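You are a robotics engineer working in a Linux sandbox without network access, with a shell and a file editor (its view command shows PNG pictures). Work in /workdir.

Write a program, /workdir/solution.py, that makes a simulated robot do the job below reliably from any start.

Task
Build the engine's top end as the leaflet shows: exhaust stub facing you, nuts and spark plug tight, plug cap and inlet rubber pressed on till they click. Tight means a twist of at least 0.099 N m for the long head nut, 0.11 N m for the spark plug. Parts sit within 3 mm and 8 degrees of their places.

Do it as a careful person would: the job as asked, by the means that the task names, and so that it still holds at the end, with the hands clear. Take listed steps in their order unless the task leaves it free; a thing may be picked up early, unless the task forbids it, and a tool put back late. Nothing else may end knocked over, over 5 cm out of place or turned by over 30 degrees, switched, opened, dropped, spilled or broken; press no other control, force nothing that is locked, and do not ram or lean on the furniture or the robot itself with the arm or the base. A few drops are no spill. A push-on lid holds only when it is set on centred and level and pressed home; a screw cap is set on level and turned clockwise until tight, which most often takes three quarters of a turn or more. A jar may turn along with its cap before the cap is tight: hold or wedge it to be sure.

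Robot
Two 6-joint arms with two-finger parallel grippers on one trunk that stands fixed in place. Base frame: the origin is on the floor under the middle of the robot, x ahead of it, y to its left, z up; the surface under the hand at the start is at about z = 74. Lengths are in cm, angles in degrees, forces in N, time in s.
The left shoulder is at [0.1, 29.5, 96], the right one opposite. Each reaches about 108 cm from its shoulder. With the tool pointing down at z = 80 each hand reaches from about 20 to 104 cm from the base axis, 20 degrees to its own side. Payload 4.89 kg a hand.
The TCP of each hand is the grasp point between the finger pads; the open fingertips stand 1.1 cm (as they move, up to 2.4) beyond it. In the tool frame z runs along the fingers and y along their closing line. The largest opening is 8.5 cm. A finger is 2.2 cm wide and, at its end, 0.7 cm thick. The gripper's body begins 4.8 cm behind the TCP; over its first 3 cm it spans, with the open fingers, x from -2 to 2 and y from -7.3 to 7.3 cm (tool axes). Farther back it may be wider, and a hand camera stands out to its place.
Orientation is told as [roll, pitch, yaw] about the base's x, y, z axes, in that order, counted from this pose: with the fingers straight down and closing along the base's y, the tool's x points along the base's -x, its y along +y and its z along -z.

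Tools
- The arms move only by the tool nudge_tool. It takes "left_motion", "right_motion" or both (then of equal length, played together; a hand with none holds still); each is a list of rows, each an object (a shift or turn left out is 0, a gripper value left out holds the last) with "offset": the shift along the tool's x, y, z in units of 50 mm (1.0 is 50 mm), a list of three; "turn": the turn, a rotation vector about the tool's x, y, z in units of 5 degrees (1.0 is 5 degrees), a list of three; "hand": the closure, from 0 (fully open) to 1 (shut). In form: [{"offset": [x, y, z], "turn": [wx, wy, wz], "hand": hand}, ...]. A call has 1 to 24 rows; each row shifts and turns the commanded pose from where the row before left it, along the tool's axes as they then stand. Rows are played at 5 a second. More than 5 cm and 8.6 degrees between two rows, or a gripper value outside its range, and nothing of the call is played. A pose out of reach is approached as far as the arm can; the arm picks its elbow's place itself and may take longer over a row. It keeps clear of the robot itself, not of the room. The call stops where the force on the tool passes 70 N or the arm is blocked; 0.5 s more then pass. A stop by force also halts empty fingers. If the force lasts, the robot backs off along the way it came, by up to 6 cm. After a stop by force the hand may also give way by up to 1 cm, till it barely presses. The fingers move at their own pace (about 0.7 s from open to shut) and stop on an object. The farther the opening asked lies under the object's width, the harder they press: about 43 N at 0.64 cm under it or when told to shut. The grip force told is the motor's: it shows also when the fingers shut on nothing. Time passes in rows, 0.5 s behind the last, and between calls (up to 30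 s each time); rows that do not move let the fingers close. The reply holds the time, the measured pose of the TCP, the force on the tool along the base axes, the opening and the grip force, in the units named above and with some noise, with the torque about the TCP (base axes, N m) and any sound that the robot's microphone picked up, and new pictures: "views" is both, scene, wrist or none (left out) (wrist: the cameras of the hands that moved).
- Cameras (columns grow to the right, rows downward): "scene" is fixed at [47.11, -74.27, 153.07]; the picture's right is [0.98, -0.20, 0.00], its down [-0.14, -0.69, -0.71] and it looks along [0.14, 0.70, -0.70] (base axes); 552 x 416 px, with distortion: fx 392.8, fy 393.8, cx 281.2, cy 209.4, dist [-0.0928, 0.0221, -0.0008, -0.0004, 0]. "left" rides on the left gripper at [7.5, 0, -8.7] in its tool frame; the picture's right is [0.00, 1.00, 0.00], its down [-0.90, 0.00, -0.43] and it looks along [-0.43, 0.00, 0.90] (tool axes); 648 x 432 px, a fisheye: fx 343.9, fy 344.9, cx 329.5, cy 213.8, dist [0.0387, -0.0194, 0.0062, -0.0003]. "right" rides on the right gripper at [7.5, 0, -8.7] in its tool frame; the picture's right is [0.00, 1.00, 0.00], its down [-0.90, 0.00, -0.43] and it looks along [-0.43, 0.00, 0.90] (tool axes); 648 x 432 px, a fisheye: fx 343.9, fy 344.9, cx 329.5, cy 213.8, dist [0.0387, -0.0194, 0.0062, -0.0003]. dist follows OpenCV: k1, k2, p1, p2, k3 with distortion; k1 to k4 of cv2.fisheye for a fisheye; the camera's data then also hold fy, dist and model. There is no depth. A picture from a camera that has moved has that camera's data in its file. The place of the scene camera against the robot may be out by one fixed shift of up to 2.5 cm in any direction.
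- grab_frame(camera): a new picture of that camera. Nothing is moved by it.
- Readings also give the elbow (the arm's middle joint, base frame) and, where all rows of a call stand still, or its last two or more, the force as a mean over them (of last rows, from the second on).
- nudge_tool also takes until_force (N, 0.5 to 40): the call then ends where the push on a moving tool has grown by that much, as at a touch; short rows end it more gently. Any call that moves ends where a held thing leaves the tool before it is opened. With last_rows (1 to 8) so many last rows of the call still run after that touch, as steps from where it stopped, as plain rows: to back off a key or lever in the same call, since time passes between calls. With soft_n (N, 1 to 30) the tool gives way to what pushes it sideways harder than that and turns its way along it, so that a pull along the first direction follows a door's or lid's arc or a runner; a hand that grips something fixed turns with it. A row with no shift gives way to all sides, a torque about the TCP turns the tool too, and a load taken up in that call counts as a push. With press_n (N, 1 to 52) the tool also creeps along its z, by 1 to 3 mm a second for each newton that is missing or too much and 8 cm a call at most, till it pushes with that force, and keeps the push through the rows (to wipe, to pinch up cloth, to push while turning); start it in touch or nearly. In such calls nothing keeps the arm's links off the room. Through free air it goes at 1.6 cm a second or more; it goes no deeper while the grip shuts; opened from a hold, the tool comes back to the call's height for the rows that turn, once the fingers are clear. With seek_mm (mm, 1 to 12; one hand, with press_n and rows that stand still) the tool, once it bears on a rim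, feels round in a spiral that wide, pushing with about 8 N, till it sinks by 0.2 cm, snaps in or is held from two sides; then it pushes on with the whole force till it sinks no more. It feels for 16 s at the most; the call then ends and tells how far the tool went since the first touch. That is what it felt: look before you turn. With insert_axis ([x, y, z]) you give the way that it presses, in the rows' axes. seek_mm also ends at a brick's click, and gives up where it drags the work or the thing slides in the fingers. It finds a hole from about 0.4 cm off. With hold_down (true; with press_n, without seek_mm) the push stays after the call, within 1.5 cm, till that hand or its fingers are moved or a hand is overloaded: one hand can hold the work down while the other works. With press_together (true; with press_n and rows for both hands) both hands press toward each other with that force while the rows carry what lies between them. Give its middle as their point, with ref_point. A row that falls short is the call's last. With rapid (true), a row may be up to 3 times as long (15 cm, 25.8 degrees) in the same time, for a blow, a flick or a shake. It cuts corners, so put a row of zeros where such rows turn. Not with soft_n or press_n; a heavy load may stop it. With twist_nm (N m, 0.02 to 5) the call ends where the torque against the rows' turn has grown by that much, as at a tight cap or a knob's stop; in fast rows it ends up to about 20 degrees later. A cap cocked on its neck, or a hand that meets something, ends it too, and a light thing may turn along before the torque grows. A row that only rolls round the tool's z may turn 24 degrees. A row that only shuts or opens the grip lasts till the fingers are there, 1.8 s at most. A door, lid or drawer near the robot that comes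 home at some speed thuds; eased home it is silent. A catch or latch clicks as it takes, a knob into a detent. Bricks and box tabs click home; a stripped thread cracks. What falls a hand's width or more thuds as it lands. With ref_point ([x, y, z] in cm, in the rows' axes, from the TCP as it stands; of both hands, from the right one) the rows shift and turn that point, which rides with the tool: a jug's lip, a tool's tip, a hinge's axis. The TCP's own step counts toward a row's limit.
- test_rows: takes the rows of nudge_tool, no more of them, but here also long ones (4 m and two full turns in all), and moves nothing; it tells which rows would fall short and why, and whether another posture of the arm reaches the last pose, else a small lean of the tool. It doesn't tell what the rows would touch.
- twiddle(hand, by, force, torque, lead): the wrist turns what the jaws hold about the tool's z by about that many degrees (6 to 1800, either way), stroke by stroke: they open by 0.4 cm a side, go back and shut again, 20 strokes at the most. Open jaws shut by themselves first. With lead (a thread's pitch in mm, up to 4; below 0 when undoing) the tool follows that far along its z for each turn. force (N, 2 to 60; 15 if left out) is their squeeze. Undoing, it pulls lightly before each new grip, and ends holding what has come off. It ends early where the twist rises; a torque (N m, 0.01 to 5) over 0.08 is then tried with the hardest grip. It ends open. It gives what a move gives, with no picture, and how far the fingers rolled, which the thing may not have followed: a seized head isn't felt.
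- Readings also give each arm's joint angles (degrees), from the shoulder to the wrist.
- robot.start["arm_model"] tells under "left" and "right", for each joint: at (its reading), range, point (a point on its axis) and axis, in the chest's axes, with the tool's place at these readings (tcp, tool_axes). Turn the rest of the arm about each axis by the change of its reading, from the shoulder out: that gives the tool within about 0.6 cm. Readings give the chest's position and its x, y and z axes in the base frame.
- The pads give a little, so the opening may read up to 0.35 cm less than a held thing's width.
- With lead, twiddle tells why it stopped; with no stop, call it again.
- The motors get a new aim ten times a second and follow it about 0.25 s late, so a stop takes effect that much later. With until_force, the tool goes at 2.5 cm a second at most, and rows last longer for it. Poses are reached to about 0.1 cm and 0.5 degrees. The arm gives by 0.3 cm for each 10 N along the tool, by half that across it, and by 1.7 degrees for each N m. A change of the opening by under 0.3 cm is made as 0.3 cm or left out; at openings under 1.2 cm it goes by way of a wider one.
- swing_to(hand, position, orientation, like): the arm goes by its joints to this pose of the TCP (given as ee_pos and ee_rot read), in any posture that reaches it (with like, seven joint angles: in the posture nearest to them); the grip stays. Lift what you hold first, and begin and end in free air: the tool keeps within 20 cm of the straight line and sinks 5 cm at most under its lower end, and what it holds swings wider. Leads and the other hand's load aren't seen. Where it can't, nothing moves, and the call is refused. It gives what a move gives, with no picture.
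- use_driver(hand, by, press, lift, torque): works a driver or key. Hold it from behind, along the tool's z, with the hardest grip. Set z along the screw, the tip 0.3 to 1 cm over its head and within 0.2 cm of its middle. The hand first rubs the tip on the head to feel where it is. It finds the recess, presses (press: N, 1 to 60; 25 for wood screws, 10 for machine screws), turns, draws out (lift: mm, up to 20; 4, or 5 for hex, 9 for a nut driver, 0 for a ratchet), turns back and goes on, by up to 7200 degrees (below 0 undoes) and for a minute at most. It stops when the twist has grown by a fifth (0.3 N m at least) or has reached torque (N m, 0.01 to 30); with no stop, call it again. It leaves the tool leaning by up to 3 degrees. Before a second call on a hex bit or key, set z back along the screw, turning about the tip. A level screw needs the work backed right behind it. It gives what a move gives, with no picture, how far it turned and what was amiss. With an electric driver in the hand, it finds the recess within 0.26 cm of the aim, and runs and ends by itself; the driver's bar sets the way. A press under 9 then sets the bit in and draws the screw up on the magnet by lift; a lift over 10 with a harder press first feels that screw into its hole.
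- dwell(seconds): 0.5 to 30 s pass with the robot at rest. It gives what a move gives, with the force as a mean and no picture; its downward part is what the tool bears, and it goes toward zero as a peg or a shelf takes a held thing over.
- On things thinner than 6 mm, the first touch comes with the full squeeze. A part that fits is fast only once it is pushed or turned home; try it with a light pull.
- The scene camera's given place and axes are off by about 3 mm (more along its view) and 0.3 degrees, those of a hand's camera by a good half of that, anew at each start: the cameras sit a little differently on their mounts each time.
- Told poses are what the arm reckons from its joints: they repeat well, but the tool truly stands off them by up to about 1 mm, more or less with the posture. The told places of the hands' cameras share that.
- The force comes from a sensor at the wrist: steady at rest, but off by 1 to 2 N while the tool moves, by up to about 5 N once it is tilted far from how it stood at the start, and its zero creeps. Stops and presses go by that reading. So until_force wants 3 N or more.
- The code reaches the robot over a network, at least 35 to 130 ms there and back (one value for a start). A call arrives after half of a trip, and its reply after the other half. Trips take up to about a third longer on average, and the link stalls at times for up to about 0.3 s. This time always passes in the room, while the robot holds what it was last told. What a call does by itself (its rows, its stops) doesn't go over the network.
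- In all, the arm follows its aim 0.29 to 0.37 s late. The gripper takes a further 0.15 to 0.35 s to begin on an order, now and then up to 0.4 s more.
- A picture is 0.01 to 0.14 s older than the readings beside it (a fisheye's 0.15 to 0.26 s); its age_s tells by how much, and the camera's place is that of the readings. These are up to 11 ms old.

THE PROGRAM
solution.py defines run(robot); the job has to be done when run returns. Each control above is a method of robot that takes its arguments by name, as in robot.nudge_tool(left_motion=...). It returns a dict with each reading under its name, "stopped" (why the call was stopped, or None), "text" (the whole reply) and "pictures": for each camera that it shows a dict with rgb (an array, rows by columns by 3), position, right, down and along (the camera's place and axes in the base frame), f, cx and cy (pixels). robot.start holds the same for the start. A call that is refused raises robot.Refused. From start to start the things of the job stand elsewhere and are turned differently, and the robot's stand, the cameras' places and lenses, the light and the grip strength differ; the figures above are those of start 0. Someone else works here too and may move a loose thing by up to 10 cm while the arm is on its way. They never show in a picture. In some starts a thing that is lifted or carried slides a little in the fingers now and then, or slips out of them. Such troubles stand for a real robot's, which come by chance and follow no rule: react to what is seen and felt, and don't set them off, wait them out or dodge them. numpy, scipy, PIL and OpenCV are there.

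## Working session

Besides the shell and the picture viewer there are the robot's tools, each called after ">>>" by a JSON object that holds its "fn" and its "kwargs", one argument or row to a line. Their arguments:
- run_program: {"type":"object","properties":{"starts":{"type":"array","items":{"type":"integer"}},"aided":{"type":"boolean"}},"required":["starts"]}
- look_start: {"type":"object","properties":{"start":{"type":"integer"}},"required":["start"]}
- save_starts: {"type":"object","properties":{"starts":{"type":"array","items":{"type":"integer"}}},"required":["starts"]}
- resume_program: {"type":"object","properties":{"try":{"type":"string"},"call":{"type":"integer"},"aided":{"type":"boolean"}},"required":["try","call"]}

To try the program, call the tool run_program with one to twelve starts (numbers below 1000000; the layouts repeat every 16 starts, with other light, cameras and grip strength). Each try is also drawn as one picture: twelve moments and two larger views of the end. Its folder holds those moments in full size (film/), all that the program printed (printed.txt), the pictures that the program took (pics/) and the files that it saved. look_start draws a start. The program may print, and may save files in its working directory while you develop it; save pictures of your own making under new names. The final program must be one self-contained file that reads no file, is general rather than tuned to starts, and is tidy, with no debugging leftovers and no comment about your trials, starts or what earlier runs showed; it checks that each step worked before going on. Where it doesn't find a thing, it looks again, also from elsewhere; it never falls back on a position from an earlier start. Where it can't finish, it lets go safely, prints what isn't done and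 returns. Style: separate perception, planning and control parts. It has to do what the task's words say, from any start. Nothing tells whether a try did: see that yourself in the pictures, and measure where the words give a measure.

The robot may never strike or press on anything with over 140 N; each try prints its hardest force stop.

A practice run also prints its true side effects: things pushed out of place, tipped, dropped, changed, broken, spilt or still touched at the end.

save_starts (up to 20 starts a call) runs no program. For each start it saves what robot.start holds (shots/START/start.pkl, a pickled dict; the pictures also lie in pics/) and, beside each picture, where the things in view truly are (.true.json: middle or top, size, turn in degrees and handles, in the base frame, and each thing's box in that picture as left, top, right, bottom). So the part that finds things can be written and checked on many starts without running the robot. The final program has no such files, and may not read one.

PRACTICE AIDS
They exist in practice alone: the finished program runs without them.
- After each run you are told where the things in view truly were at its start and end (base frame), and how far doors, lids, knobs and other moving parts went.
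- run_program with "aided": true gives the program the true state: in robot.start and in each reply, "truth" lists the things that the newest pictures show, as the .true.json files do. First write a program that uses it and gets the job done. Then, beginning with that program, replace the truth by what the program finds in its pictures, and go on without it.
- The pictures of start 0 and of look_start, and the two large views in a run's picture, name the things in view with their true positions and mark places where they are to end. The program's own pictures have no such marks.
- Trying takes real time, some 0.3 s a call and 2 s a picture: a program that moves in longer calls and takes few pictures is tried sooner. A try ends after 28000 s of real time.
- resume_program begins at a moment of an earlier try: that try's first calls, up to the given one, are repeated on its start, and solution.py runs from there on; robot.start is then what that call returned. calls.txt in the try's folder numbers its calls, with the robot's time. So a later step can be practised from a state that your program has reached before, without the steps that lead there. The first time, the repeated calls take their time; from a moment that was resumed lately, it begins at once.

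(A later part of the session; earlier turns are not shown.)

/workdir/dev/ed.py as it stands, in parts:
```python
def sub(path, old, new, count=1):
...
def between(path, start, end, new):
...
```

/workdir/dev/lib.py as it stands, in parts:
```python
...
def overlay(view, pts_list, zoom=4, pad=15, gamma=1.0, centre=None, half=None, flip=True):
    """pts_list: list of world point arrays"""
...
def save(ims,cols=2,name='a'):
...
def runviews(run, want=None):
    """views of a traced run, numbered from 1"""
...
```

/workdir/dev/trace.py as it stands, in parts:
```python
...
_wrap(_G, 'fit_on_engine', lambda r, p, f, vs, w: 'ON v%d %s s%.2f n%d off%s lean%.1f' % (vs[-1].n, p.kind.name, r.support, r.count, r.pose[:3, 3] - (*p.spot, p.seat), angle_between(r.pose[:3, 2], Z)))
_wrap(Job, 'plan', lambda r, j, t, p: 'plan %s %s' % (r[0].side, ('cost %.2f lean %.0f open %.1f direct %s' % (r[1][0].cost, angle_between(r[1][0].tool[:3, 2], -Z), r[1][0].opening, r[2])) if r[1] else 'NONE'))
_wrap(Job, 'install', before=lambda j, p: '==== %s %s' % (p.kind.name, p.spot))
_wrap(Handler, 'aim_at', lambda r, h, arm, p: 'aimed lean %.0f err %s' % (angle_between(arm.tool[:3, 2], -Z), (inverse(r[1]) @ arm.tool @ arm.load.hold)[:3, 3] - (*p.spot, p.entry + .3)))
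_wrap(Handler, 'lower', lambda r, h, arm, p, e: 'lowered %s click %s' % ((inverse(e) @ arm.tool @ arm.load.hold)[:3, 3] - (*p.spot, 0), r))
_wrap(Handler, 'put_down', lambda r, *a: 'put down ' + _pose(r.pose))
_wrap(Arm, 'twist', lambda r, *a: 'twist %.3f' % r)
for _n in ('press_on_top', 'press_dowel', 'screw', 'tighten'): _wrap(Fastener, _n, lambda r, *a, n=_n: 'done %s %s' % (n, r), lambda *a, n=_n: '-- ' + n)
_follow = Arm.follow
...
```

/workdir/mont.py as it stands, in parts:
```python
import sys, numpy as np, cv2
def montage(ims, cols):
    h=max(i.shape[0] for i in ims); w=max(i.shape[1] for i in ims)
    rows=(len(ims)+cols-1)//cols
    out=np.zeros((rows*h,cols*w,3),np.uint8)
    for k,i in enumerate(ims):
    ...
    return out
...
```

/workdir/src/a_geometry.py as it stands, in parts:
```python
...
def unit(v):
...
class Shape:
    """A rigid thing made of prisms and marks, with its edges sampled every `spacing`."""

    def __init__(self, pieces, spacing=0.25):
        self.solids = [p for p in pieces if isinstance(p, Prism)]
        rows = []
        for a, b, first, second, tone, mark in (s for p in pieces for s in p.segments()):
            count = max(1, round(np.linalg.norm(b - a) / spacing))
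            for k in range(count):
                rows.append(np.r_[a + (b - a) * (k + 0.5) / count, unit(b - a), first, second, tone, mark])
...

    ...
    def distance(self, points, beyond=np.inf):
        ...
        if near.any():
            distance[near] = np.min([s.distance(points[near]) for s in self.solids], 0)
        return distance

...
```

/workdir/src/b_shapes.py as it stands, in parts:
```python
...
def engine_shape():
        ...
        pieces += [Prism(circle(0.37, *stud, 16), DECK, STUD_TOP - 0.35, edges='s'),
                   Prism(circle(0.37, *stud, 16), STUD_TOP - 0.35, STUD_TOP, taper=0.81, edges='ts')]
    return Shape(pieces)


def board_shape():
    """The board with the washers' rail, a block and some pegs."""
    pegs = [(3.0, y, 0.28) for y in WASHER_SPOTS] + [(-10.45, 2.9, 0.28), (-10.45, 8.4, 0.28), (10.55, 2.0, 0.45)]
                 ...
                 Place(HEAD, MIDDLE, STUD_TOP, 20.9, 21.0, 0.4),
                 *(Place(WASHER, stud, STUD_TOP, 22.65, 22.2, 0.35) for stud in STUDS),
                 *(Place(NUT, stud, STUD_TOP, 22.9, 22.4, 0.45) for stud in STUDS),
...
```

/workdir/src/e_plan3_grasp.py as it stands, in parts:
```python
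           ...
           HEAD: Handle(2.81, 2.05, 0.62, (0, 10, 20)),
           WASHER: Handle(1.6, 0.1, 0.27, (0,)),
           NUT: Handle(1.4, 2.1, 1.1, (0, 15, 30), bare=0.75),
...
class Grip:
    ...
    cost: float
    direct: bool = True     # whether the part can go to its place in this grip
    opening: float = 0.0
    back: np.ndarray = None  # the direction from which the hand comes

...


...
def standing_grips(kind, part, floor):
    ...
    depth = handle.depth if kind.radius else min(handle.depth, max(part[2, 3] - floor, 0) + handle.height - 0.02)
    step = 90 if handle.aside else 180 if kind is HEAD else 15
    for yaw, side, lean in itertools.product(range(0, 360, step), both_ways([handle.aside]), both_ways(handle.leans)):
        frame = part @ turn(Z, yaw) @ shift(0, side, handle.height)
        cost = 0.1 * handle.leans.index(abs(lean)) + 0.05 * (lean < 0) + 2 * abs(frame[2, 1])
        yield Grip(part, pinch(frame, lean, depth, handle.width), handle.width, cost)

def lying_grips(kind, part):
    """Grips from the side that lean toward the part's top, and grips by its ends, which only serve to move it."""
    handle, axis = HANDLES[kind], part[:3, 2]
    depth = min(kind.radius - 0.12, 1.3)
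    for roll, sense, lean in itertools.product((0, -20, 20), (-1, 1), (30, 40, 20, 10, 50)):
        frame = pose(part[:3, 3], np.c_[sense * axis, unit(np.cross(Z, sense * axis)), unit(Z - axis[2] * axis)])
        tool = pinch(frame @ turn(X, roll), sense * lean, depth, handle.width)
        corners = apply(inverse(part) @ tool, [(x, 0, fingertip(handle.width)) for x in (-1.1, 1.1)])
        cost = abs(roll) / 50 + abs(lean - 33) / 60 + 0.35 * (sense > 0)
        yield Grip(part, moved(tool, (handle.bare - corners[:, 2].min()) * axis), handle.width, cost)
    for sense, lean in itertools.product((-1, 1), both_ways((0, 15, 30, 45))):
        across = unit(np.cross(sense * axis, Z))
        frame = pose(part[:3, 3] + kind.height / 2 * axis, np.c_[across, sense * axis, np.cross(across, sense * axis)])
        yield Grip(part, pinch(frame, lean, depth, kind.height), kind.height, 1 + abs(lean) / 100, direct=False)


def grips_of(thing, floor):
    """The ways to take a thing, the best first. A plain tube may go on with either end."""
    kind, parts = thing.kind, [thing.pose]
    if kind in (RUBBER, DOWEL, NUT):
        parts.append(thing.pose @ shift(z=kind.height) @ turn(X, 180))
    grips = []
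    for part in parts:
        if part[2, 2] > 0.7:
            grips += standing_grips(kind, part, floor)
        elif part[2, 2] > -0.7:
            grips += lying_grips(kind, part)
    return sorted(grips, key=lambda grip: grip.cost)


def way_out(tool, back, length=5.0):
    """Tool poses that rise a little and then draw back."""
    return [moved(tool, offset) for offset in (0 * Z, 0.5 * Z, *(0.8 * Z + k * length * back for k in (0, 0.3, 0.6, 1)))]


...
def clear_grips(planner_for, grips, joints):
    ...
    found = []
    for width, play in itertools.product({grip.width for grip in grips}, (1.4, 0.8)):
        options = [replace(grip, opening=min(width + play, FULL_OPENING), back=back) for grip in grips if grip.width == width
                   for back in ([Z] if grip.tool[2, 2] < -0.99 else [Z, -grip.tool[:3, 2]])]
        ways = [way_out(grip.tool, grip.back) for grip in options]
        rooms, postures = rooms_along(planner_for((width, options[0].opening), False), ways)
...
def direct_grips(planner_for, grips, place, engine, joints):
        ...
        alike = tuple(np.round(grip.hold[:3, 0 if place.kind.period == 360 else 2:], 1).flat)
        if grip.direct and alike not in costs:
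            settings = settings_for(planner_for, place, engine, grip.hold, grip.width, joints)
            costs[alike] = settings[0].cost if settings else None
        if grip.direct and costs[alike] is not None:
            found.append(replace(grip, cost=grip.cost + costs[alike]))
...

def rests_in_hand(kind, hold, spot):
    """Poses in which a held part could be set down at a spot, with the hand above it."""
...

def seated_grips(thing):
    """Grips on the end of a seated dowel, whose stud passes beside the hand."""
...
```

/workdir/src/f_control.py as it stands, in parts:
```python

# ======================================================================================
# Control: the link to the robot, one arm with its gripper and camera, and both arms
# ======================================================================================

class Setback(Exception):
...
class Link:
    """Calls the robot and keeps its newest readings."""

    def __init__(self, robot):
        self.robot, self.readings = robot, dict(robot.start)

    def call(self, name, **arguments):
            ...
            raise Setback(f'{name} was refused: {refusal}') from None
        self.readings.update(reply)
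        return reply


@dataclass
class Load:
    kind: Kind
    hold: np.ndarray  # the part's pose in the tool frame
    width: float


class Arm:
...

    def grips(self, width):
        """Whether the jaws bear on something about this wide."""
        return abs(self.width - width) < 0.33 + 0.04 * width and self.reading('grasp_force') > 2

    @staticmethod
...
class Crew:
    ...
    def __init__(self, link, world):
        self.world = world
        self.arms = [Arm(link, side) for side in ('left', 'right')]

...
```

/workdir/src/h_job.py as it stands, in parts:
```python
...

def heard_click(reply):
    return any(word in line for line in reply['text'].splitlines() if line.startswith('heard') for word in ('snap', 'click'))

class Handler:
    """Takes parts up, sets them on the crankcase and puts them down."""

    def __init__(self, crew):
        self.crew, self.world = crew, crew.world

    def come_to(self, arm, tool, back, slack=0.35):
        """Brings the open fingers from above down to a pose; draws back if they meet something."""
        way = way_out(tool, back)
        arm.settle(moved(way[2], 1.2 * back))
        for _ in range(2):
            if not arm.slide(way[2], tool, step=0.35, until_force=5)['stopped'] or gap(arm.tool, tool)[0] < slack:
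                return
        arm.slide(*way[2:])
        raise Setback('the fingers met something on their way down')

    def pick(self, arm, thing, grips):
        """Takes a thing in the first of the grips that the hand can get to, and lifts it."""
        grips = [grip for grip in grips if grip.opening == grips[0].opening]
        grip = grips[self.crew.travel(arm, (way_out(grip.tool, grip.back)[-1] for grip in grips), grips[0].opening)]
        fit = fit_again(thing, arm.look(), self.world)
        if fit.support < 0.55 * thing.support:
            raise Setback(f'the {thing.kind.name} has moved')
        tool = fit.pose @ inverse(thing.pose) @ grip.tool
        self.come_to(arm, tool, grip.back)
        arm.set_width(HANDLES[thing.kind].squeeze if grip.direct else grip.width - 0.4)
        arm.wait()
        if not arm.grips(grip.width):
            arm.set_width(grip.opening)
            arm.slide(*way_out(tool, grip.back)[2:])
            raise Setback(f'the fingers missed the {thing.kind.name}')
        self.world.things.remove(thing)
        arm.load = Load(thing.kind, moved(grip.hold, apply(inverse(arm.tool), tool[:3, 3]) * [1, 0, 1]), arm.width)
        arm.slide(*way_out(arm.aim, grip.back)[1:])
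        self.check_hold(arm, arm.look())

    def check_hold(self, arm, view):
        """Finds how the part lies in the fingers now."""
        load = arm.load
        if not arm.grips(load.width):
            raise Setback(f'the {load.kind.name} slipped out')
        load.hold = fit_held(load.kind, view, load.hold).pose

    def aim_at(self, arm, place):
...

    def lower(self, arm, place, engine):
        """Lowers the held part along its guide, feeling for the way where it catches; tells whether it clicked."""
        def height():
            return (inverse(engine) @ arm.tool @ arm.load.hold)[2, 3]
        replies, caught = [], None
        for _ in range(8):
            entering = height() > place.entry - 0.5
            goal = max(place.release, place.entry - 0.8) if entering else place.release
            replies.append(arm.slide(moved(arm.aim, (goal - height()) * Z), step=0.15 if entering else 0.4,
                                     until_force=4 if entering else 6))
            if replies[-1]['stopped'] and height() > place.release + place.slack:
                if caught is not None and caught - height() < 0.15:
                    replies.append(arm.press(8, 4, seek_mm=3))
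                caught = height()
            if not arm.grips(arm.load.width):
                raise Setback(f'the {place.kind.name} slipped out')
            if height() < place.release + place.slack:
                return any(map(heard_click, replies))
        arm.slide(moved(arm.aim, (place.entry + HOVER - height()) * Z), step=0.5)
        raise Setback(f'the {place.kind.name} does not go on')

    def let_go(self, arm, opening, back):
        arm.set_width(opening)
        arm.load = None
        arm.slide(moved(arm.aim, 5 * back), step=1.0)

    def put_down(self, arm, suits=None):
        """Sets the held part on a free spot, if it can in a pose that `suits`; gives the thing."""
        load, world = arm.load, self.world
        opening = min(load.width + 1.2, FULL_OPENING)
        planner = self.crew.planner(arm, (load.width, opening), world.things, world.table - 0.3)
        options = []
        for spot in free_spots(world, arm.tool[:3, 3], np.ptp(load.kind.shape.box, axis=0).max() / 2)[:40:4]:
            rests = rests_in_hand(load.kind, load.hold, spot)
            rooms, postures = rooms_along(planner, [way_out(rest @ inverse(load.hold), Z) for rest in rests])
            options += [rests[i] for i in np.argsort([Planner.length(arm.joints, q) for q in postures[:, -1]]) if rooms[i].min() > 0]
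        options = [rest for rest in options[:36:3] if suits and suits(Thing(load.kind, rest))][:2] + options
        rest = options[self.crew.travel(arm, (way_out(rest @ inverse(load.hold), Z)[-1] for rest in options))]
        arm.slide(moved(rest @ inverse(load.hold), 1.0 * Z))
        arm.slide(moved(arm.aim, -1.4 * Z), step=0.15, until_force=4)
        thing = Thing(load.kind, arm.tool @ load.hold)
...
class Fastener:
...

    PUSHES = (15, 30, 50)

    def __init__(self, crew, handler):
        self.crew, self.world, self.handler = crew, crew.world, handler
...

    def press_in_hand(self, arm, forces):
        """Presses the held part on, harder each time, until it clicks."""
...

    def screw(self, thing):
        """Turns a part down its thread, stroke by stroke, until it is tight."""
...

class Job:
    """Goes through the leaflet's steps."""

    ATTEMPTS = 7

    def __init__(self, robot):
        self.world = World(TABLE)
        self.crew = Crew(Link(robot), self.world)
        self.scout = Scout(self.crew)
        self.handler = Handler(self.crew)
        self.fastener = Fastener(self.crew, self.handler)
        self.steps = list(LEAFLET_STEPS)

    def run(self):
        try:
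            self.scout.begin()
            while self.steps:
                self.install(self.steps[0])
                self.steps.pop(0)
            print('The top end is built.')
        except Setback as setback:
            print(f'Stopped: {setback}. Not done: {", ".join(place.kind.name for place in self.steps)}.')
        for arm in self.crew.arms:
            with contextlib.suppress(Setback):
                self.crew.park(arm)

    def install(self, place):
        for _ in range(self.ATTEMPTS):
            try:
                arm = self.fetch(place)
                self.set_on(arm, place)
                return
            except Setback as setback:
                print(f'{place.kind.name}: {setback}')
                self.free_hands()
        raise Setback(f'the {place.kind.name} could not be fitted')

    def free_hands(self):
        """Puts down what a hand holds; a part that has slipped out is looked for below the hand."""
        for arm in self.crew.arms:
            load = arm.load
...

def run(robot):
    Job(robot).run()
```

```bash
cd /workdir; sed -n '45,124p' runs/019_start7/log.txt | cut -c1-190 | grep -v "w 8.[45]" | head -75
```

```text
  58  132.4 ==== dowel (-2.9, 2.9)
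  58  132.4 plan right cost 1.32 lean 52 open 2.5 direct True
  65  156.2 detect dowel v[17, 18]: [68.53 -6.24 75.58] c0.39 s0.92 z1.00
  65  156.2 plan right cost 1.02 lean 32 open 2.5 direct True
  66  164.5    . r 10  [65.11 -6.24 82.72] w 2.56 g 0.1 F [ 0.7  0.1 -2. ] Tz -0.01 
  68  165.6 again v19 s0.85/0.92 d[ 0.    0.01 -0.  ]
  70  168.6    . r 7 {'until_force': 5} [67.5  -6.25 78.86] w 2.56 g 0.4 F [-3.5 -0.7 -1.3] Tz -0.06 stopped in row 5 (right hand): TOUCH
  71  169.6    . r 5 {'until_force': 5} [67.51 -6.26 78.87] w 2.56 g 0.0 F [-3.8  0.2  0.2] Tz -0.02 stopped in row 2 (right hand): TOUCH
  72  171.8 SETBACK the fingers met something on their way down
  72  171.8 plan right cost 1.00 lean 32 open 2.5 direct True
  78  186.8 detect dowel v[20, 21]: [68.54 -6.26 75.57] c0.34 s0.90 z1.00
  78  186.8 plan right cost 1.00 lean 32 open 2.5 direct True
  79  195.1    . r 8  [65.3  -5.36 82.7 ] w 2.56 g 0.0 F [ 1.2  0.1 -2.1] Tz -0.02 
  81  196.1 again v22 s0.84/0.90 d[ 0.03  0.03 -0.  ]
  83  199.7    . r 7 {'until_force': 5} [67.85 -6.01 77.67] w 2.56 g 0.0 F [ 1.4  0.  -1.3] Tz -0.01 
  84  201.3    . r 2  [67.76 -6.02 77.65] w 1.2 g 36.0 F [-1.5 -1.1 -0.9] Tz -0.07 
  88  205.8 held v23 s0.66 n60 d[-0.33  0.01  0.21] a1.5
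  91  213.1 held v24 s0.89 n59 d[-0.47 -0.02  0.86] a0.4
  91  213.1 engine v24 s0.77 n643 d[ 0.08  0.06 -0.  ] y0.02
  94  216.5 held v25 s0.71 n57 d[ 0.01 -0.    0.  ] a0.0
  94  216.5 engine v25 s0.74 n642 d[ 0.09  0.05 -0.  ] y0.09
  96  219.1 aimed lean 34 err [ 0.    0.04 -0.03]
  97  221.4    . r 8 {'until_force': 4} [ 70.93   6.33 101.1 ] w 1.2 g 35.1 F [ 1.8  0.  -1.3] Tz -0.04 
  98  222.8    . r 21 {'until_force': 6} [ 70.96   6.31 100.4 ] w 1.2 g 35.3 F [ 1.9  0.9 -1.9] Tz -0.12 stopped in row 4 (right hand): TOUCH
  99  224.8    . r 19 {'until_force': 6} [70.93  6.31 98.65] w 1.2 g 35.8 F [ 2.   0.2 -1.4] Tz -0.06 stopped in row 7 (right hand): TOUCH
 100  228.6    . r 15 {'until_force': 6} [70.97  6.26 92.89] w 1.2 g 35.4 F [ 1.6  0.3 -1.2] Tz -0.06 
 100  228.6 lowered [ 0.07 -0.02 14.71] click False
 101  230.1    . r 2  [70.97  6.26 92.89] w 2.08 g 0.1 F [ 2.   0.3 -0.9] Tz -0.06 
 104  232.9 engine v26 s0.74 n794 d[ 0.05  0.04 -0.01] y0.06
 104  232.9 ON v26 dowel s0.64 n56 off[-0.04  0.06  1.  ] lean2.5
 104  232.9 -- press_dowel
 105  240.1    . r 5  [68.99  7.37 96.15] w 2.56 g 0.1 F [ 1.9  0.2 -1.1] Tz -0.07 
 107  241.1 engine v27 s0.74 n796 d[ 0.09  0.02 -0.01] y0.11
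 110  246.0    . r 7 {'until_force': 5} [71.2   6.08 90.99] w 2.56 g 0.1 F [ 1.7  0.5 -1. ] Tz -0.06 
 111  247.7    . r 2  [71.21  6.09 90.99] w 1.12 g 35.9 F [ 2.2  0.9 -1.2] Tz -0.07 
 112  250.1    . r 8 {'press_n': 15} [71.19  6.09 90.98] w 1.12 g 35.5 F [-0.3 -2.1 14.7] Tz -0.11 
 113  252.4    . r 8 {'press_n': 40} [71.21  6.1  90.42] w 1.12 g 36.1 F [-3.8 -6.3 39.7] Tz -0.07 
 114  254.8    . r 2  [71.21  6.09 90.43] w 2.52 g 0.2 F [ 1.4  0.2 -1. ] Tz -0.05 
 115  256.7 done press_dowel None
 115  256.7 ==== dowel (2.9, -2.9)
 115  256.7 plan right cost 1.02 lean 24 open 2.5 direct True
 121  271.6 detect dowel v[28, 29]: [57.59 -2.9  74.8 ] c0.57 s0.93 z1.00; [49.32 -0.39 74.93] c0.16 s0.69 z-0.54; [49.35  7.1  74.59] c0.15 s0.49 z0.00
 121  271.6 plan right cost 1.02 lean 24 open 2.5 direct True
 122  280.0    . r 9  [57.06 -2.34 82.72] w 2.52 g 0.2 F [ 1.7  0.2 -0.7] Tz -0.07 
 124  281.1 again v30 s0.40/0.93 d[-0.17  0.03 -0.  ]
 124  281.1 SETBACK the dowel has moved
 124  281.1 plan right cost 1.02 lean 24 open 2.5 direct True
 130  295.6 detect dowel v[31, 32]: [57.58 -2.9  74.79] c0.57 s0.80 z1.00; [ 49.46 -15.89  74.59] c0.25 s0.52 z-0.00; [48.38  1.86 73.97] c0.14 s0.63 z-0.40
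 130  295.6 plan right cost 1.03 lean 24 open 2.5 direct True
 131  303.9    . r 9  [57.07 -2.41 82.79] w 2.52 g 0.0 F [ 1.6  0.2 -0.7] Tz -0.07 
 133  305.0 again v33 s0.77/0.80 d[ 0.04  0.   -0.  ]
 135  308.6    . r 7 {'until_force': 5} [57.09 -2.39 76.9 ] w 2.52 g 0.1 F [ 1.9  0.6 -0.2] Tz -0.07 
 136  310.3    . r 2  [57.08 -2.39 76.89] w 1.16 g 36.0 F [ 1.5  0.6 -0.4] Tz -0.06 
 140  314.4 held v34 s0.88 n64 d[-0.04 -0.    0.  ] a0.1
 144  326.8 held v35 s0.65 n64 d[ 0.01 -0.    0.  ] a0.2
 144  326.8 engine v35 s0.70 n591 d[-0.    0.09 -0.  ] y-0.00
 145  328.2 aimed lean 24 err [ 0.01 -0.05  0.  ]
 146  330.5    . r 8 {'until_force': 4} [77.63 -0.59 99.75] w 1.16 g 36.2 F [-0.7 -1.  -0.2] Tz -0.05 
 147  335.4    . r 21 {'until_force': 6} [77.56 -0.65 91.64] w 1.16 g 35.1 F [-0.1 -0.9 -0.3] Tz -0.07 
 147  335.4 lowered [-0.01 -0.08 14.73] click False
 148  337.0    . r 2  [77.56 -0.65 91.64] w 2.04 g 0.1 F [-0.5 -0.9 -0.4] Tz -0.07 
 151  340.0 engine v36 s0.65 n676 d[ 0.01  0.08 -0.01] y0.07
 151  340.0 ON v36 dowel s0.65 n44 off[0.02 0.05 2.25] lean1.1
 151  340.0 -- press_dowel
 152  345.9    . r 7  [78.57 -2.   96.44] w 2.52 g 0.0 F [-0.8 -0.9 -0.5] Tz -0.06 
 154  346.9 engine v37 s0.62 n622 d[ 0.    0.06 -0.  ] y0.25
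 156  350.6    . r 7 {'until_force': 5} [77.64 -0.22 91.03] w 2.52 g 0.0 F [-0.7 -0.8  0.1] Tz -0.07 
 157  352.2    . r 2  [77.63 -0.24 91.02] w 1.12 g 35.8 F [-0.8 -1.9  0.2] Tz -0.04 
 158  354.5    . r 8 {'press_n': 15} [77.62 -0.26 91.01] w 1.12 g 36.1 F [-3.8 -2.1 14.5] Tz -0.05 
 159  356.8    . r 8 {'press_n': 40} [77.61 -0.28 90.45] w 1.12 g 35.5 F [-9.  -3.5 39.1] Tz -0.09 
 160  359.4    . r 2  [77.63 -0.28 90.45] w 2.52 g 0.0 F [-0.7 -1.   0.1] Tz -0.05 
 161  361.1 done press_dowel None
```

```bash
cd /workdir; cat > /tmp/s.py <<'EOF'
exec(open('/workdir/dev/lib.py').read())
V=runviews('019_start7',{17,18,19,22}); ims=[]
for n in (17,18,19,22):
    v=V[n]; e=v.world.engine
    pts=[apply(e,s.wire) for s in ENGINE.shape.solids[6:10]]
    ims.append(overlay(v,pts,1,centre=(324,216),half=np.array([324,216])))
save(ims,2)
EOF
python3 /tmp/s.py
```

```text
(no output)
```

View /workdir/v/a.png

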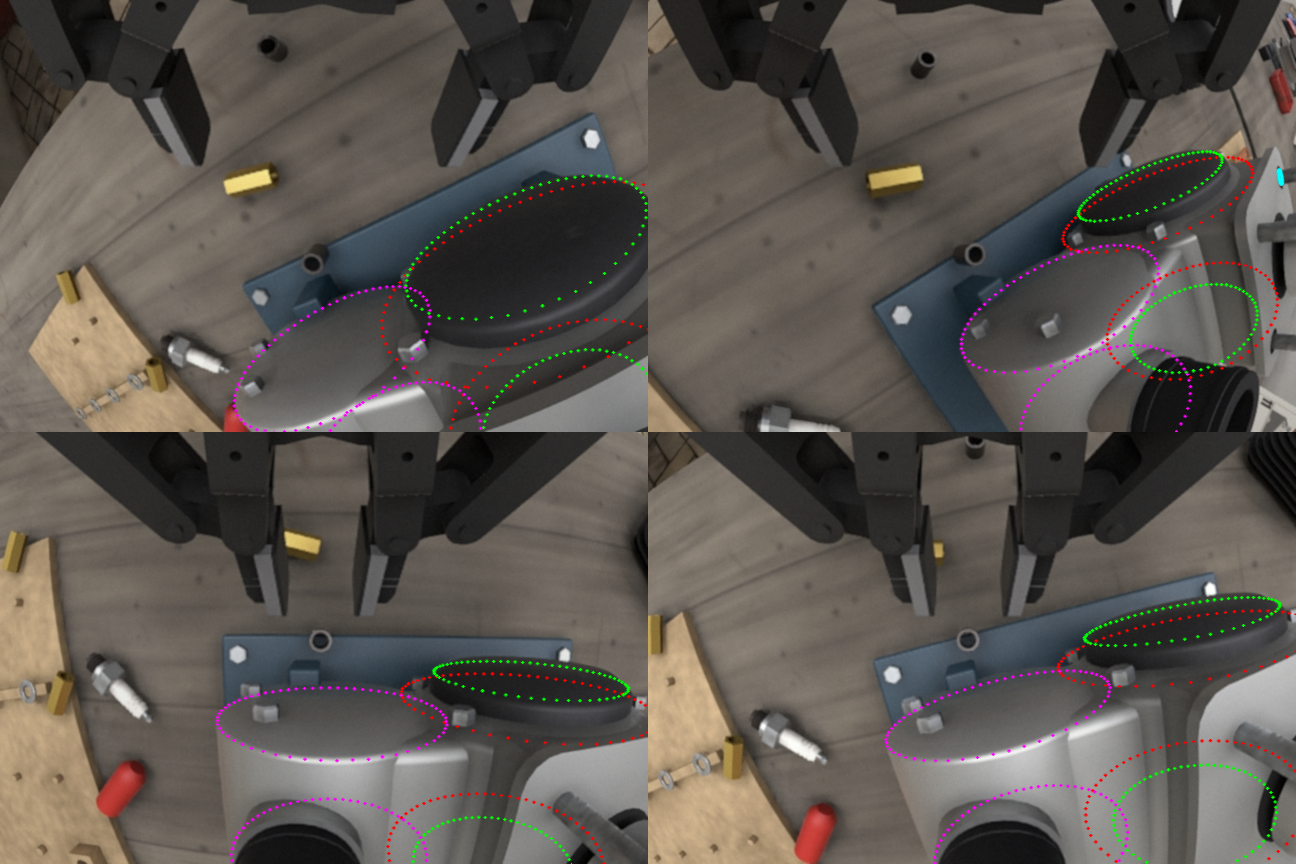

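```bash
cd /workdir; cat > /tmp/s.py <<'EOF'
exec(open('/workdir/dev/lib.py').read())
V=runviews('019_start7',{17,18,19,22,20,21}); ims=[]
feet=[Prism(rectangle(-4.6,4.6,y-1,y+1),0.78,3.0) for y in (-9.7,3.5)]
for n,c in ((17,(-4.6,-9.7,1.5)),(18,(-4.6,-9.7,1.5)),(19,(-4.6,-9.7,1.5)),(17,(-4.6,3.5,1.5)),(20,(-4.6,3.5,1.5)),(21,(-4.6,3.5,1.5))):
    v=V[n]; e=v.world.engine
    pts=[apply(e,np.r_[s.low,s.high]) for s in feet]
    ims.append(overlay(v,pts,4,centre=apply(e,c),half=np.array([55,45]),gamma=0.6))
save(ims,3)
EOF
python3 /tmp/s.py
```

```text
(no output)
```

View /workdir/v/a.png

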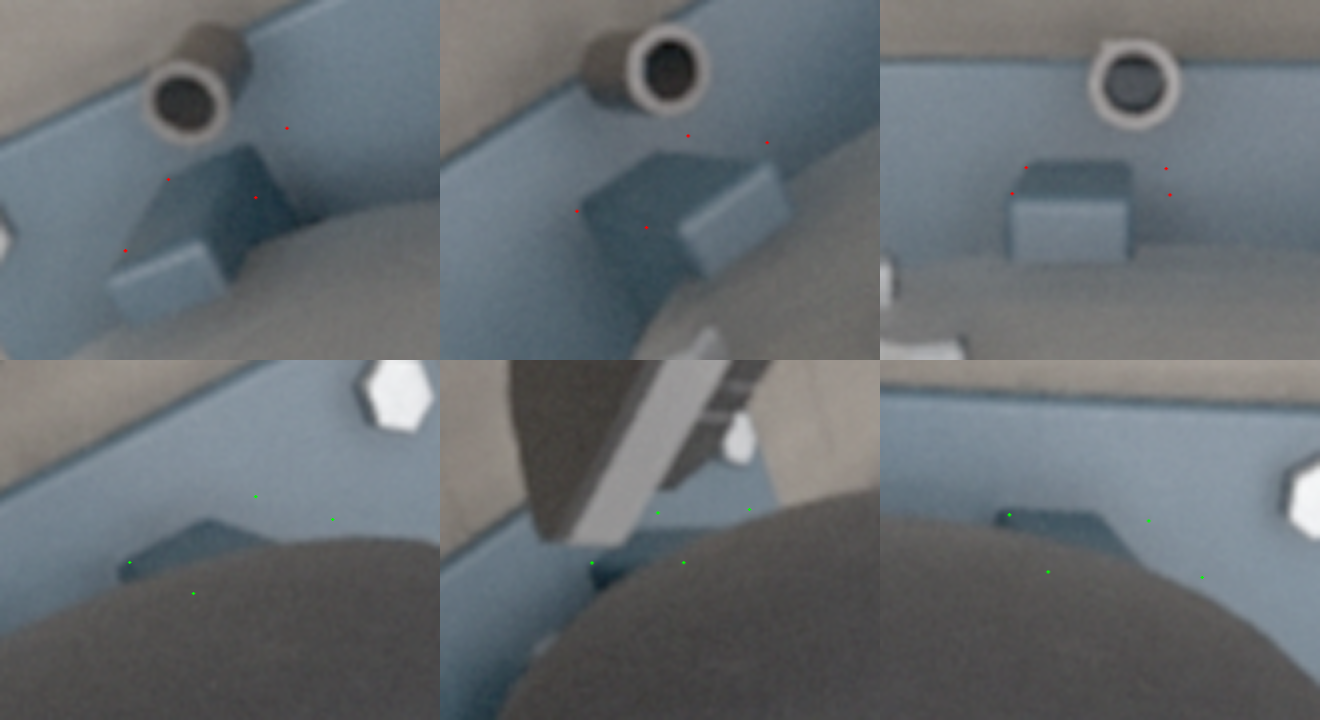

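```bash
cd /workdir; python3 - <<'EOF'
import json,glob
zs=set()
for s in range(56):
    for f in glob.glob(f'/workdir/shots/{s}/pics/*.true.json'):
        for t in json.load(open(f))['things']:
            if t['name']=='cylinder barrel': zs.add(tuple(t['foot_top_z']))
print(zs)
EOF
cat > /tmp/e.py <<'EOF'
exec(open('/workdir/dev/ed.py').read())
# --- shapes
sub('a_geometry.py','''    """A rigid thing made of prisms and marks, with its edges sampled every `spacing`."""

    def __init__(self, pieces, spacing=0.25):
        self.solids = [p for p in pieces if isinstance(p, Prism)]
''','''    """A rigid thing made of prisms and marks, with its edges sampled every `spacing`.

    `guards` are prisms that hide nothing but are to be kept clear of.
    """

    def __init__(self, pieces, spacing=0.25, guards=()):
        self.solids, self.guards = [p for p in pieces if isinstance(p, Prism)], list(guards)
''')
sub('a_geometry.py','for s in self.solids], 0)\n        return distance','for s in self.solids + self.guards], 0)\n        return distance')
sub('b_shapes.py','''                   Prism(circle(0.37, *stud, 16), STUD_TOP - 0.35, STUD_TOP, taper=0.81, edges='ts')]
    return Shape(pieces)''','''                   Prism(circle(0.37, *stud, 16), STUD_TOP - 0.35, STUD_TOP, taper=0.81, edges='ts')]
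    pieces += [Prism(rectangle(-4.65, 4.65, y - 0.7, y + 0.7), PLATE_TOP, 4.05, edges='') for y in (-9.95, 3.05)]
    bolts = [Prism(circle(5.6, corners=12), -4.4, 4.4, place=along_x(0, 7.13)),
             Prism(circle(4.2, corners=12), -3.85, 3.85, place=along_x(-8.67, 6.68))]
    bolts += [Prism(circle(0.55, x, y, 6), PLATE_TOP, 1.25) for x in (-5.05, 5.05) for y in (-13.9, 6.9)]
    return Shape(pieces, guards=bolts)''')
sub('b_shapes.py','Place(WASHER, stud, STUD_TOP, 22.65, 22.2, 0.35)','Place(WASHER, stud, STUD_TOP, 22.85, 22.2, 0.25)')
# --- grips
sub('e_plan3_grasp.py','WASHER: Handle(1.6, 0.1, 0.27, (0,)),','WASHER: Handle(1.6, 0.1, 0.52, (0, 14, 26)),')
sub('e_plan3_grasp.py','''    direct: bool = True     # whether the part can go to its place in this grip
    opening: float = 0.0
''','''    span: float = 0.0       # given if the part may turn as the jaws close: what they have to open round
    opening: float = 0.0
''')
sub('e_plan3_grasp.py','''    step = 90 if handle.aside else 180 if kind is HEAD else 15
    for yaw, side, lean in itertools.product(range(0, 360, step), both_ways([handle.aside]), both_ways(handle.leans)):
''','''    step = 90 if handle.aside else 180 if kind is HEAD else 15
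    leans = handle.leans if depth > 0.4 else [0]
    for yaw, side, lean in itertools.product(range(0, 360, step), both_ways([handle.aside]), both_ways(leans)):
''')
between('e_plan3_grasp.py','def lying_grips','def grips_of','''def lying_grips(kind, part):
    """Grips from the side that lean toward the part's top."""
    handle, axis = HANDLES[kind], part[:3, 2]
    depth = min(kind.radius - 0.12, 1.3)
    for roll, sense, lean in itertools.product((0, -12, 12), (-1, 1), (30, 40, 20, 10, 50)):
        frame = pose(part[:3, 3], np.c_[sense * axis, unit(np.cross(Z, sense * axis)), unit(Z - axis[2] * axis)])
        lower_finger = (handle.width / 2 + 1.0) * math.sin(math.radians(abs(roll)))
        tool = pinch(frame @ turn(X, roll), sense * lean, depth - lower_finger, handle.width)
        corners = apply(inverse(part) @ tool, [(x, 0, fingertip(handle.width)) for x in (-1.1, 1.1)])
        cost = abs(roll) / 20 + abs(lean - 33) / 60 + 0.35 * (sense > 0)
        if depth - lower_finger > 0.35:
            yield Grip(part, moved(tool, (handle.bare - corners[:, 2].min()) * axis), handle.width, cost)


def moving_grips(thing, floor):
    """Grips from all sides on a small part, which only serve to move it."""
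    kind, axis = thing.kind, thing.pose[:3, 2]
    width, depth = HANDLES[kind].width, min(thing.middle[2] - floor - 0.12, 1.3)
    for yaw, lean in itertools.product(np.arange(0, 360, 22.5), both_ways(range(0, 61, 12))):
        frame = upright(thing.middle, heading(axis) + yaw)
        along = min(abs(frame[:3, 1] @ axis), 1.0)
        across = math.sqrt(1 - along ** 2)
        span = round(2 * (kind.height * along + 2 * kind.radius * across) + 0.2) / 2
        yield Grip(thing.pose, pinch(frame, lean, depth, width), width, 1 + abs(lean) / 60 + 1.5 * along * across, span)


def shunning(grips, failures):
    """The grips, dearer where they are like a tool pose that has failed."""
    def alike(tool, other):
        return gap(tool, other)[0] < 2 and abs(tool[:3, 1] @ other[:3, 1]) > 0.92 and tool[:3, 2] @ other[:3, 2] > 0.95
    return [replace(grip, cost=grip.cost + 0.6 * sum(alike(grip.tool, other) for other in failures)) for grip in grips]


''')
sub('e_plan3_grasp.py','"""The ways to take a thing, the best first. A plain','"""The ways to take a thing for fitting, the best first. A plain')
sub('e_plan3_grasp.py','''    for width, play in itertools.product({grip.width for grip in grips}, (1.4, 0.8)):
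        options = [replace(grip, opening=min(width + play, FULL_OPENING), back=back) for grip in grips if grip.width == width
                   for back in ([Z] if grip.tool[2, 2] < -0.99 else [Z, -grip.tool[:3, 2]])]
''','''    for (width, span), play in itertools.product({(grip.width, grip.span) for grip in grips}, (1.4, 0.8)):
        options = [replace(grip, opening=min((span or width) + play, FULL_OPENING), back=back) for grip in grips
                   if grip.span == span for back in ([Z] if grip.tool[2, 2] < -0.99 else [Z, -grip.tool[:3, 2]])]
''')
sub('e_plan3_grasp.py','''        if grip.direct and alike not in costs:''','''        if alike not in costs:''')
sub('e_plan3_grasp.py','''        if grip.direct and costs[alike] is not None:''','''        if costs[alike] is not None:''')
between('e_plan3_grasp.py','def rests_in_hand','def seated_grips','''def grips_at(spot, grip, floor):
    """A grip that was made on a floor at this height, carried over to a spot and turned in several ways."""
    foot = apply(grip.tool, (0, 0, fingertip(grip.width)))
    moves = (upright(spot, yaw) @ shift(-foot[0], -foot[1], -floor) for yaw in range(0, 360, 45))
    return [replace(grip, part=move @ grip.part, tool=move @ grip.tool, cost=0.0) for move in moves]


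''')
# --- control
sub('f_control.py','''        self.robot, self.readings = robot, dict(robot.start)
''','''        self.robot, self.readings, self.clicks = robot, dict(robot.start), 0
''')
sub('f_control.py','''        self.readings.update(reply)
''','''        self.readings.update(reply)
        heard = ' '.join(line for line in reply['text'].splitlines() if line.startswith('heard'))
        self.clicks += 'snap' in heard or 'click' in heard
''')
sub('f_control.py','"""Calls the robot and keeps its newest readings."""','"""Calls the robot, keeps its newest readings and counts the clicks that it hears."""')
sub('f_control.py','''    kind: Kind
    hold: np.ndarray  # the part's pose in the tool frame
''','''    kind: Kind
    grip: Grip        # how and where it was taken
    hold: np.ndarray  # its pose in the tool frame
''')
sub('f_control.py','''    def grips(self, width):
        """Whether the jaws bear on something about this wide."""
        return abs(self.width - width) < 0.33 + 0.04 * width and self.reading('grasp_force') > 2
''','''    def grips(self, width, widest=0.0):
        """Whether the jaws bear on something about this wide, or up to `widest`."""
        play = 0.33 + 0.04 * width
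        return width - play < self.width < max(width, widest) + play and self.reading('grasp_force') > 2
''')
sub('f_control.py','''        self.world = world
        self.arms =''','''        self.link, self.world = link, world
        self.arms =''')
between('h_job.py','def heard_click','class Handler','')
between('h_job.py','''    def __init__(self, crew):
        self.crew, self.world = crew, crew.world
''','    def check_hold','''    def __init__(self, crew):
        self.crew, self.world = crew, crew.world
        self.failures = []

    def come_to(self, arm, tool, back, slack=0.35):
        """Brings the open fingers from above down to a pose; draws back if they meet something."""
        way = way_out(tool, back)
        arm.settle(moved(way[2], 1.2 * back))
        for _ in range(2):
            if not arm.slide(way[2], tool, step=0.35, until_force=5)['stopped'] or gap(arm.tool, tool)[0] < slack:
                return
        self.failures.append(tool)
        arm.slide(*way[2:])
        raise Setback('the fingers met something on their way down')

    def pick(self, arm, thing, grips):
        """Takes a thing in the first of the grips that the hand can get to, and lifts it."""
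        kind, grips = thing.kind, [grip for grip in grips if grip.opening == grips[0].opening]
        grip = grips[self.crew.travel(arm, (way_out(grip.tool, grip.back)[-1] for grip in grips), grips[0].opening)]
        fit = fit_again(thing, arm.look(), self.world)
        if fit.support < 0.55 * thing.support:
            raise Setback(f'the {kind.name} has moved')
        seen = fit.pose @ inverse(thing.pose)
        grip = replace(grip, part=seen @ grip.part, tool=seen @ grip.tool)
        self.come_to(arm, grip.tool, grip.back)
        if not kind.radius and thing.middle[2] - self.world.floor(thing.middle) < 0.3:
            arm.slide(moved(arm.aim, -0.3 * Z), step=0.05, until_force=3)
        arm.set_width(HANDLES[kind].squeeze * (0.85 if grip.span else 1))
        arm.wait()
        if not arm.grips(grip.width * (0.85 if grip.span else 1), grip.span):
            self.failures.append(grip.tool)
            arm.set_width(grip.opening)
            arm.slide(*way_out(grip.tool, grip.back)[2:])
            raise Setback(f'the fingers missed the {kind.name}')
        self.world.things.remove(thing)
        arm.load = Load(kind, grip, moved(grip.hold, apply(inverse(arm.tool), grip.tool[:3, 3]) * [1, 0, 1]), arm.width)
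        arm.slide(*way_out(arm.aim, grip.back)[1:])
        if not grip.span:
            self.check_hold(arm, arm.look())

''')
between('h_job.py','    def lower(self','''

# ======================================================================================
# Control: pressing''','''    def lower(self, arm, place, engine):
        """Lowers the held part along its guide, feeling for the way where it catches."""
        def height():
            return (inverse(engine) @ arm.tool @ arm.load.hold)[2, 3]
        caught = None
        for _ in range(8):
            entering = height() > place.entry - 0.5
            goal = max(place.release, place.entry - 0.8) if entering else place.release
            reply = arm.slide(moved(arm.aim, (goal - height()) * Z), step=0.15 if entering else 0.4, until_force=4 if entering else 6)
            if reply['stopped'] and height() > place.release + place.slack:
                if caught is not None and caught - height() < 0.15:
                    arm.press(8, 4, seek_mm=3)
                caught = height()
            if not arm.grips(arm.load.width):
                raise Setback(f'the {place.kind.name} slipped out')
            if height() < place.release + place.slack:
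                return
        arm.slide(moved(arm.aim, (place.entry + HOVER - height()) * Z), step=0.5)
        raise Setback(f'the {place.kind.name} does not go on')

    def let_go(self, arm, opening, back):
        arm.set_width(opening)
        arm.load = None
        arm.slide(moved(arm.aim, 5 * back), step=1.0)

    def put_down(self, arm, grips):
        """Sets the held part down in the first of these grips that the hand can get to; gives the thing."""
        grip = grips[self.crew.travel(arm, (way_out(grip.tool, grip.back)[-1] for grip in grips))]
        way = way_out(grip.tool, grip.back)
        arm.slide(way[3])
        arm.slide(way[2], moved(grip.tool, -0.1 * Z), step=0.25, until_force=4)
        thing = Thing(arm.load.kind, grip.part)
        self.let_go(arm, grip.opening, grip.back)
        self.world.things.append(thing)
        return thing

    def free_places(self, arm):
        """Grips in which the held part could be set down on the bare table, within easy reach."""
        load, shoulder = arm.load, arm.kinematics.points[0]
        handy = shoulder + 65 * unit((arm.tool[:3, 3] - shoulder) * [1, 1, 0])
        spots = free_spots(self.world, handy, np.ptp(load.kind.shape.box, axis=0).max() / 2)[:30:6]
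        floor = float(self.world.floor(apply(load.grip.part, (0, 0, load.kind.height / 2))))
        return clear_grips(self.crew.planners(arm), [grip for spot in spots for grip in grips_at(spot, load.grip, floor)], arm.joints)
''')
between('h_job.py','    def press_in_hand','    def screw','''    def press_till_click(self, arm, forces):
        """Presses down, harder each time; tells whether something clicked."""
        clicks = self.crew.link.clicks
        for force in forces:
            if self.crew.link.clicks == clicks:
                arm.press(force)
        return self.crew.link.clicks > clicks

    def press_on_top(self, thing):
        """Presses on a part's top with the fingertips until it clicks."""
        arm, pushes = self.best_arm(lambda arm: pushes_for(self.crew.planners(arm, [thing]), thing, arm.joints))
        self.come_to(arm, pushes, lambda push: push.tool, pushes[0].opening, slack=2.0)
        clicks = self.crew.link.clicks
        arm.slide(moved(arm.aim, -2.0 * Z), step=0.2, until_force=4)
        clicked = self.crew.link.clicks > clicks or self.press_till_click(arm, (15, 30, 52))
        arm.slide(moved(arm.aim, 5 * Z))
        if not clicked:
            raise Setback(f'the {thing.kind.name} does not click')

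    def press_dowel(self, thing):
        """Takes a dowel by the end that stands out of the deck and presses it into its seat."""
        grips = shunning(seated_grips(thing), self.handler.failures)
        arm, grips = self.best_arm(lambda arm: clear_grips(self.crew.planners(arm, [thing]), grips, arm.joints))
        grips = [grip for grip in grips if grip.opening == grips[0].opening]
        grip, _ = self.come_to(arm, grips, lambda grip: grip.tool, grips[0].opening)
        arm.set_width(0)
        gripped = arm.grips(grip.width)
        if gripped:
            self.press_till_click(arm, (15, 40))
        self.handler.let_go(arm, grip.opening, grip.back)
        if not gripped:
            raise Setback('the dowel is not at the deck')

''')
sub('h_job.py','''    PUSHES = (15, 30, 50)

''','')
between('h_job.py','''class Job:''','def run(robot)','''class Job:
    """Goes through the leaflet's steps."""

    def __init__(self, robot):
        self.world = World(TABLE)
        self.crew = Crew(Link(robot), self.world)
        self.scout = Scout(self.crew)
        self.handler = Handler(self.crew)
        self.fastener = Fastener(self.crew, self.handler)
        self.steps = list(LEAFLET_STEPS)

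    def run(self):
        try:
            self.scout.begin()
            self.build()
            print('The top end is built.')
        except Setback as setback:
            print(f'Stopped: {setback}. Not done: {", ".join(place.kind.name for place in self.steps)}.')
        for arm in self.crew.arms:
            with contextlib.suppress(Setback):
                self.crew.park(arm)

    def build(self):
        while self.steps:
            self.install(self.steps[0])
            self.steps.pop(0)

    def install(self, place):
        kind, clicks = place.kind, self.crew.link.clicks
        thing = self.persist(8, lambda: self.set_on(self.fetch(place), place))
        if kind in (RUBBER, CAP) and self.crew.link.clicks == clicks:
            self.persist(3, lambda: self.fastener.press_on_top(thing))
        if kind is DOWEL:
            self.persist(3, lambda: self.fastener.press_dowel(thing))
        if kind in THREADS:
            self.persist(3, lambda: self.fastener.screw(thing))

    def persist(self, attempts, step):
        """Tries a step until it works, with empty hands each time."""
        for left in reversed(range(attempts)):
            try:
                return step()
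            except Setback as setback:
                self.free_hands()
                if not left:
                    raise
                print(f'Trying again: {setback}.')

    def free_hands(self):
        """Puts back what a hand holds; a part that has slipped out is looked for below the hand."""
        for arm in self.crew.arms:
            load = arm.load
            if load and arm.grips(load.width):
                self.handler.put_down(arm, [load.grip])
            elif load:
                arm.load = None
                below = apply(arm.tool @ load.hold, (0, 0, 0))
                self.world.things.append(Thing(load.kind, pose((*below[:2], self.world.floor(below)))))
                arm.slide(moved(arm.aim, 3 * Z))

    def plan(self, thing, place, moving=True):
        """The better arm for a thing, its grips, and whether they bring the thing straight to its place."""
        floor, failures = float(self.world.floor(thing.middle)), self.handler.failures

        def clear(grips):
            return {arm: clear_grips(self.crew.planners(arm, [thing]), shunning(grips, failures), arm.joints) for arm in self.crew.arms}
        fitting = clear(grips_of(thing, floor))
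        plans = {arm: direct_grips(self.crew.planners(arm, [thing]), grips, place, self.world.engine, arm.joints)
                 for arm, grips in fitting.items()}
        direct = any(plans.values())
        if not direct and moving and thing.kind.radius:
            plans = clear(list(moving_grips(thing, floor)))
        arm = min(plans, key=lambda arm: (plans[arm][0].cost if plans[arm] else np.inf,
                                          flat_distance(arm.kinematics.points[0], thing.middle)))
        return arm, plans[arm], direct

    def fetch(self, place):
        """Takes up a part for this place, after moving it if it lies awkwardly; gives the arm that holds it."""
        thing = self.scout.candidates(place.kind)[0]
        for _ in range(3):
            thing = self.scout.close_up(self.plan(thing, place)[0], thing)
            arm, grips, direct = self.plan(thing, place)
            if not grips:
                thing.contrast = 0.0
                raise Setback(f'neither hand gets to the {thing.kind.name}')
            self.handler.pick(arm, thing, grips)
            if direct:
                return arm
            options = self.handler.free_places(arm)
            suited = (grip for grip in options[:24:3] if self.plan(Thing(thing.kind, grip.part), place, False)[2])
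            thing = self.handler.put_down(arm, [*itertools.islice(suited, 1), *options])
        raise Setback(f'the {thing.kind.name} can only be held in the wrong way')

    def set_on(self, arm, place):
        """Brings the held part into its place and lets go of it; gives the thing."""
        kind, clicks = place.kind, self.crew.link.clicks
        setting, engine = self.handler.aim_at(arm, place)
        self.handler.lower(arm, place, engine)
        if kind in (RUBBER, CAP) and self.crew.link.clicks == clicks:
            self.fastener.press_till_click(arm, (8, 15))
        self.handler.let_go(arm, setting.opening, setting.back)
        fit = fit_on_engine(place, setting.frame, [arm.look()], self.world)
        thing = Thing(kind, self.world.engine @ shift(z=place.seat) @ setting.frame, fitted=True)
        self.world.things.append(thing)
        return thing


''')
EOF
python3 /tmp/e.py && sed -i "s/_wrap(Job, 'plan', lambda r, j, t, p:/_wrap(Job, 'plan', lambda r, j, t, p, *a:/; s/_wrap(Arm, 'twist', lambda r, \*a: 'twist %.3f' % r)/_wrap(Spanner, 'twist', lambda r, s: 'twist %.3f w%.2f' % (r, s.arm.width))/; s/for _n in ('press_on_top', 'press_dowel', 'screw', 'tighten')/_wrap(Spanner, 'tighten', lambda r, s: 'tightened %s' % r)\nfor _n in ('press_on_top', 'press_dowel', 'screw')/; s/'lowered %s click %s' % ((inverse(e) @ arm.tool @ arm.load.hold)\[:3, 3\] - (\*p.spot, 0), r)/'lowered %s' % ((inverse(e) @ arm.tool @ arm.load.hold)[:3, 3] - (*p.spot, 0))/" dev/trace.py && python3 build.py dev/trace.py && (cd /tmp && python3 -c "
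import sys; sys.path.insert(0,'/workdir'); import solution"); export OMP_NUM_THREADS=1; (timeout 500 python3 dev/t_plan.py 5 27 > /tmp/p1.txt 2>&1) & (timeout 500 python3 dev/t_plan.py 1 16 > /tmp/p2.txt 2>&1); wait; cat /tmp/p1.txt /tmp/p2.txt | sed 's/head n/nut/g; s/washer/w/g; s/inlet /rub/; s/green /g/; s/copper/c/; s/barrel/b/; s/spark /plug/; s/plug c/cap/; s/dowel/d/g'
```

```text
{(74.0, 80.8)}
5 50s rub:r0.3/15+r0.4 d:l1.0/31+l0.9 d:r1.3/24+r1.5 g:l1.4/0 b:l0.3/9 c:l1.3/0 head:l0.3/19 w:r1.3/13 w:r2.0/26 w:r2.4/26 w:r1.1/14 nut:r0.2/29+l0.3/0/120 nut:r1.8/24 INDIRECT+r1.7/29/90 nut:r0.3/30+l1.4/29/120 nut:rNOGRIP INDIRECT+r0.9/21/120 plug:r0.2/29+l1.7/29/120 cap:r0.5/19+l1.6
27 96s rub:r0.1/0+r0.1 d:r1.1/24+l0.9 d:r1.1/24+r0.9 g:l1.0/0 b:l0.1/0 c:l1.0/0 head:l0.1/0 w:l0.9/0 w:r1.0/0 w:r1.1/14 w:r1.0/0 nut:r2.0/36 INDIRECT+l0.0/0/120 nut:r0.4/30+l0.2/0/120 nut:r2.5/39+l0.1/0/120 nut:rNOGRIP INDIRECT+l0.1/0/120 plug:l2.3/15+l0.5/0/120 cap:r0.7/10+l0.4
1 75s rub:r0.2/18+r0.1 d:l1.0/23+l0.9 d:r1.1/24+r1.0 g:l1.1/0 b:l0.2/0 c:l1.2/0 head:l0.2/9 w:r1.0/14 w:r1.2/14 w:l1.8/25 w:r1.0/0 nut:r0.2/30+l0.1/0/120 nut:r1.9/29+r1.0/21/120 nut:r0.3/29+l0.5/0/120 nut:lNOGRIP INDIRECT+l0.1/0/120 plug:l0.2/29+l0.6/0/120 cap:r0.3/13+l1.0
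16 116s rub:r0.1/0+l0.1 d:r1.2/28+l0.9 d:r1.0/24+r0.9 g:l1.2/0 b:l0.1/0 c:l1.1/0 head:l0.1/0 w:r1.1/14 w:r1.1/14 w:r1.2/13 w:r1.1/14 nut:r0.2/29+l0.0/0/120 nut:l0.2/29+l0.1/0/120 nut:r0.3/29+l0.1/0/120 nut:r0.7/39+l0.0/0/120 plug:l1.5/24 INDIRECT+l0.5/0/120 cap:r0.3/30+l0.1
```

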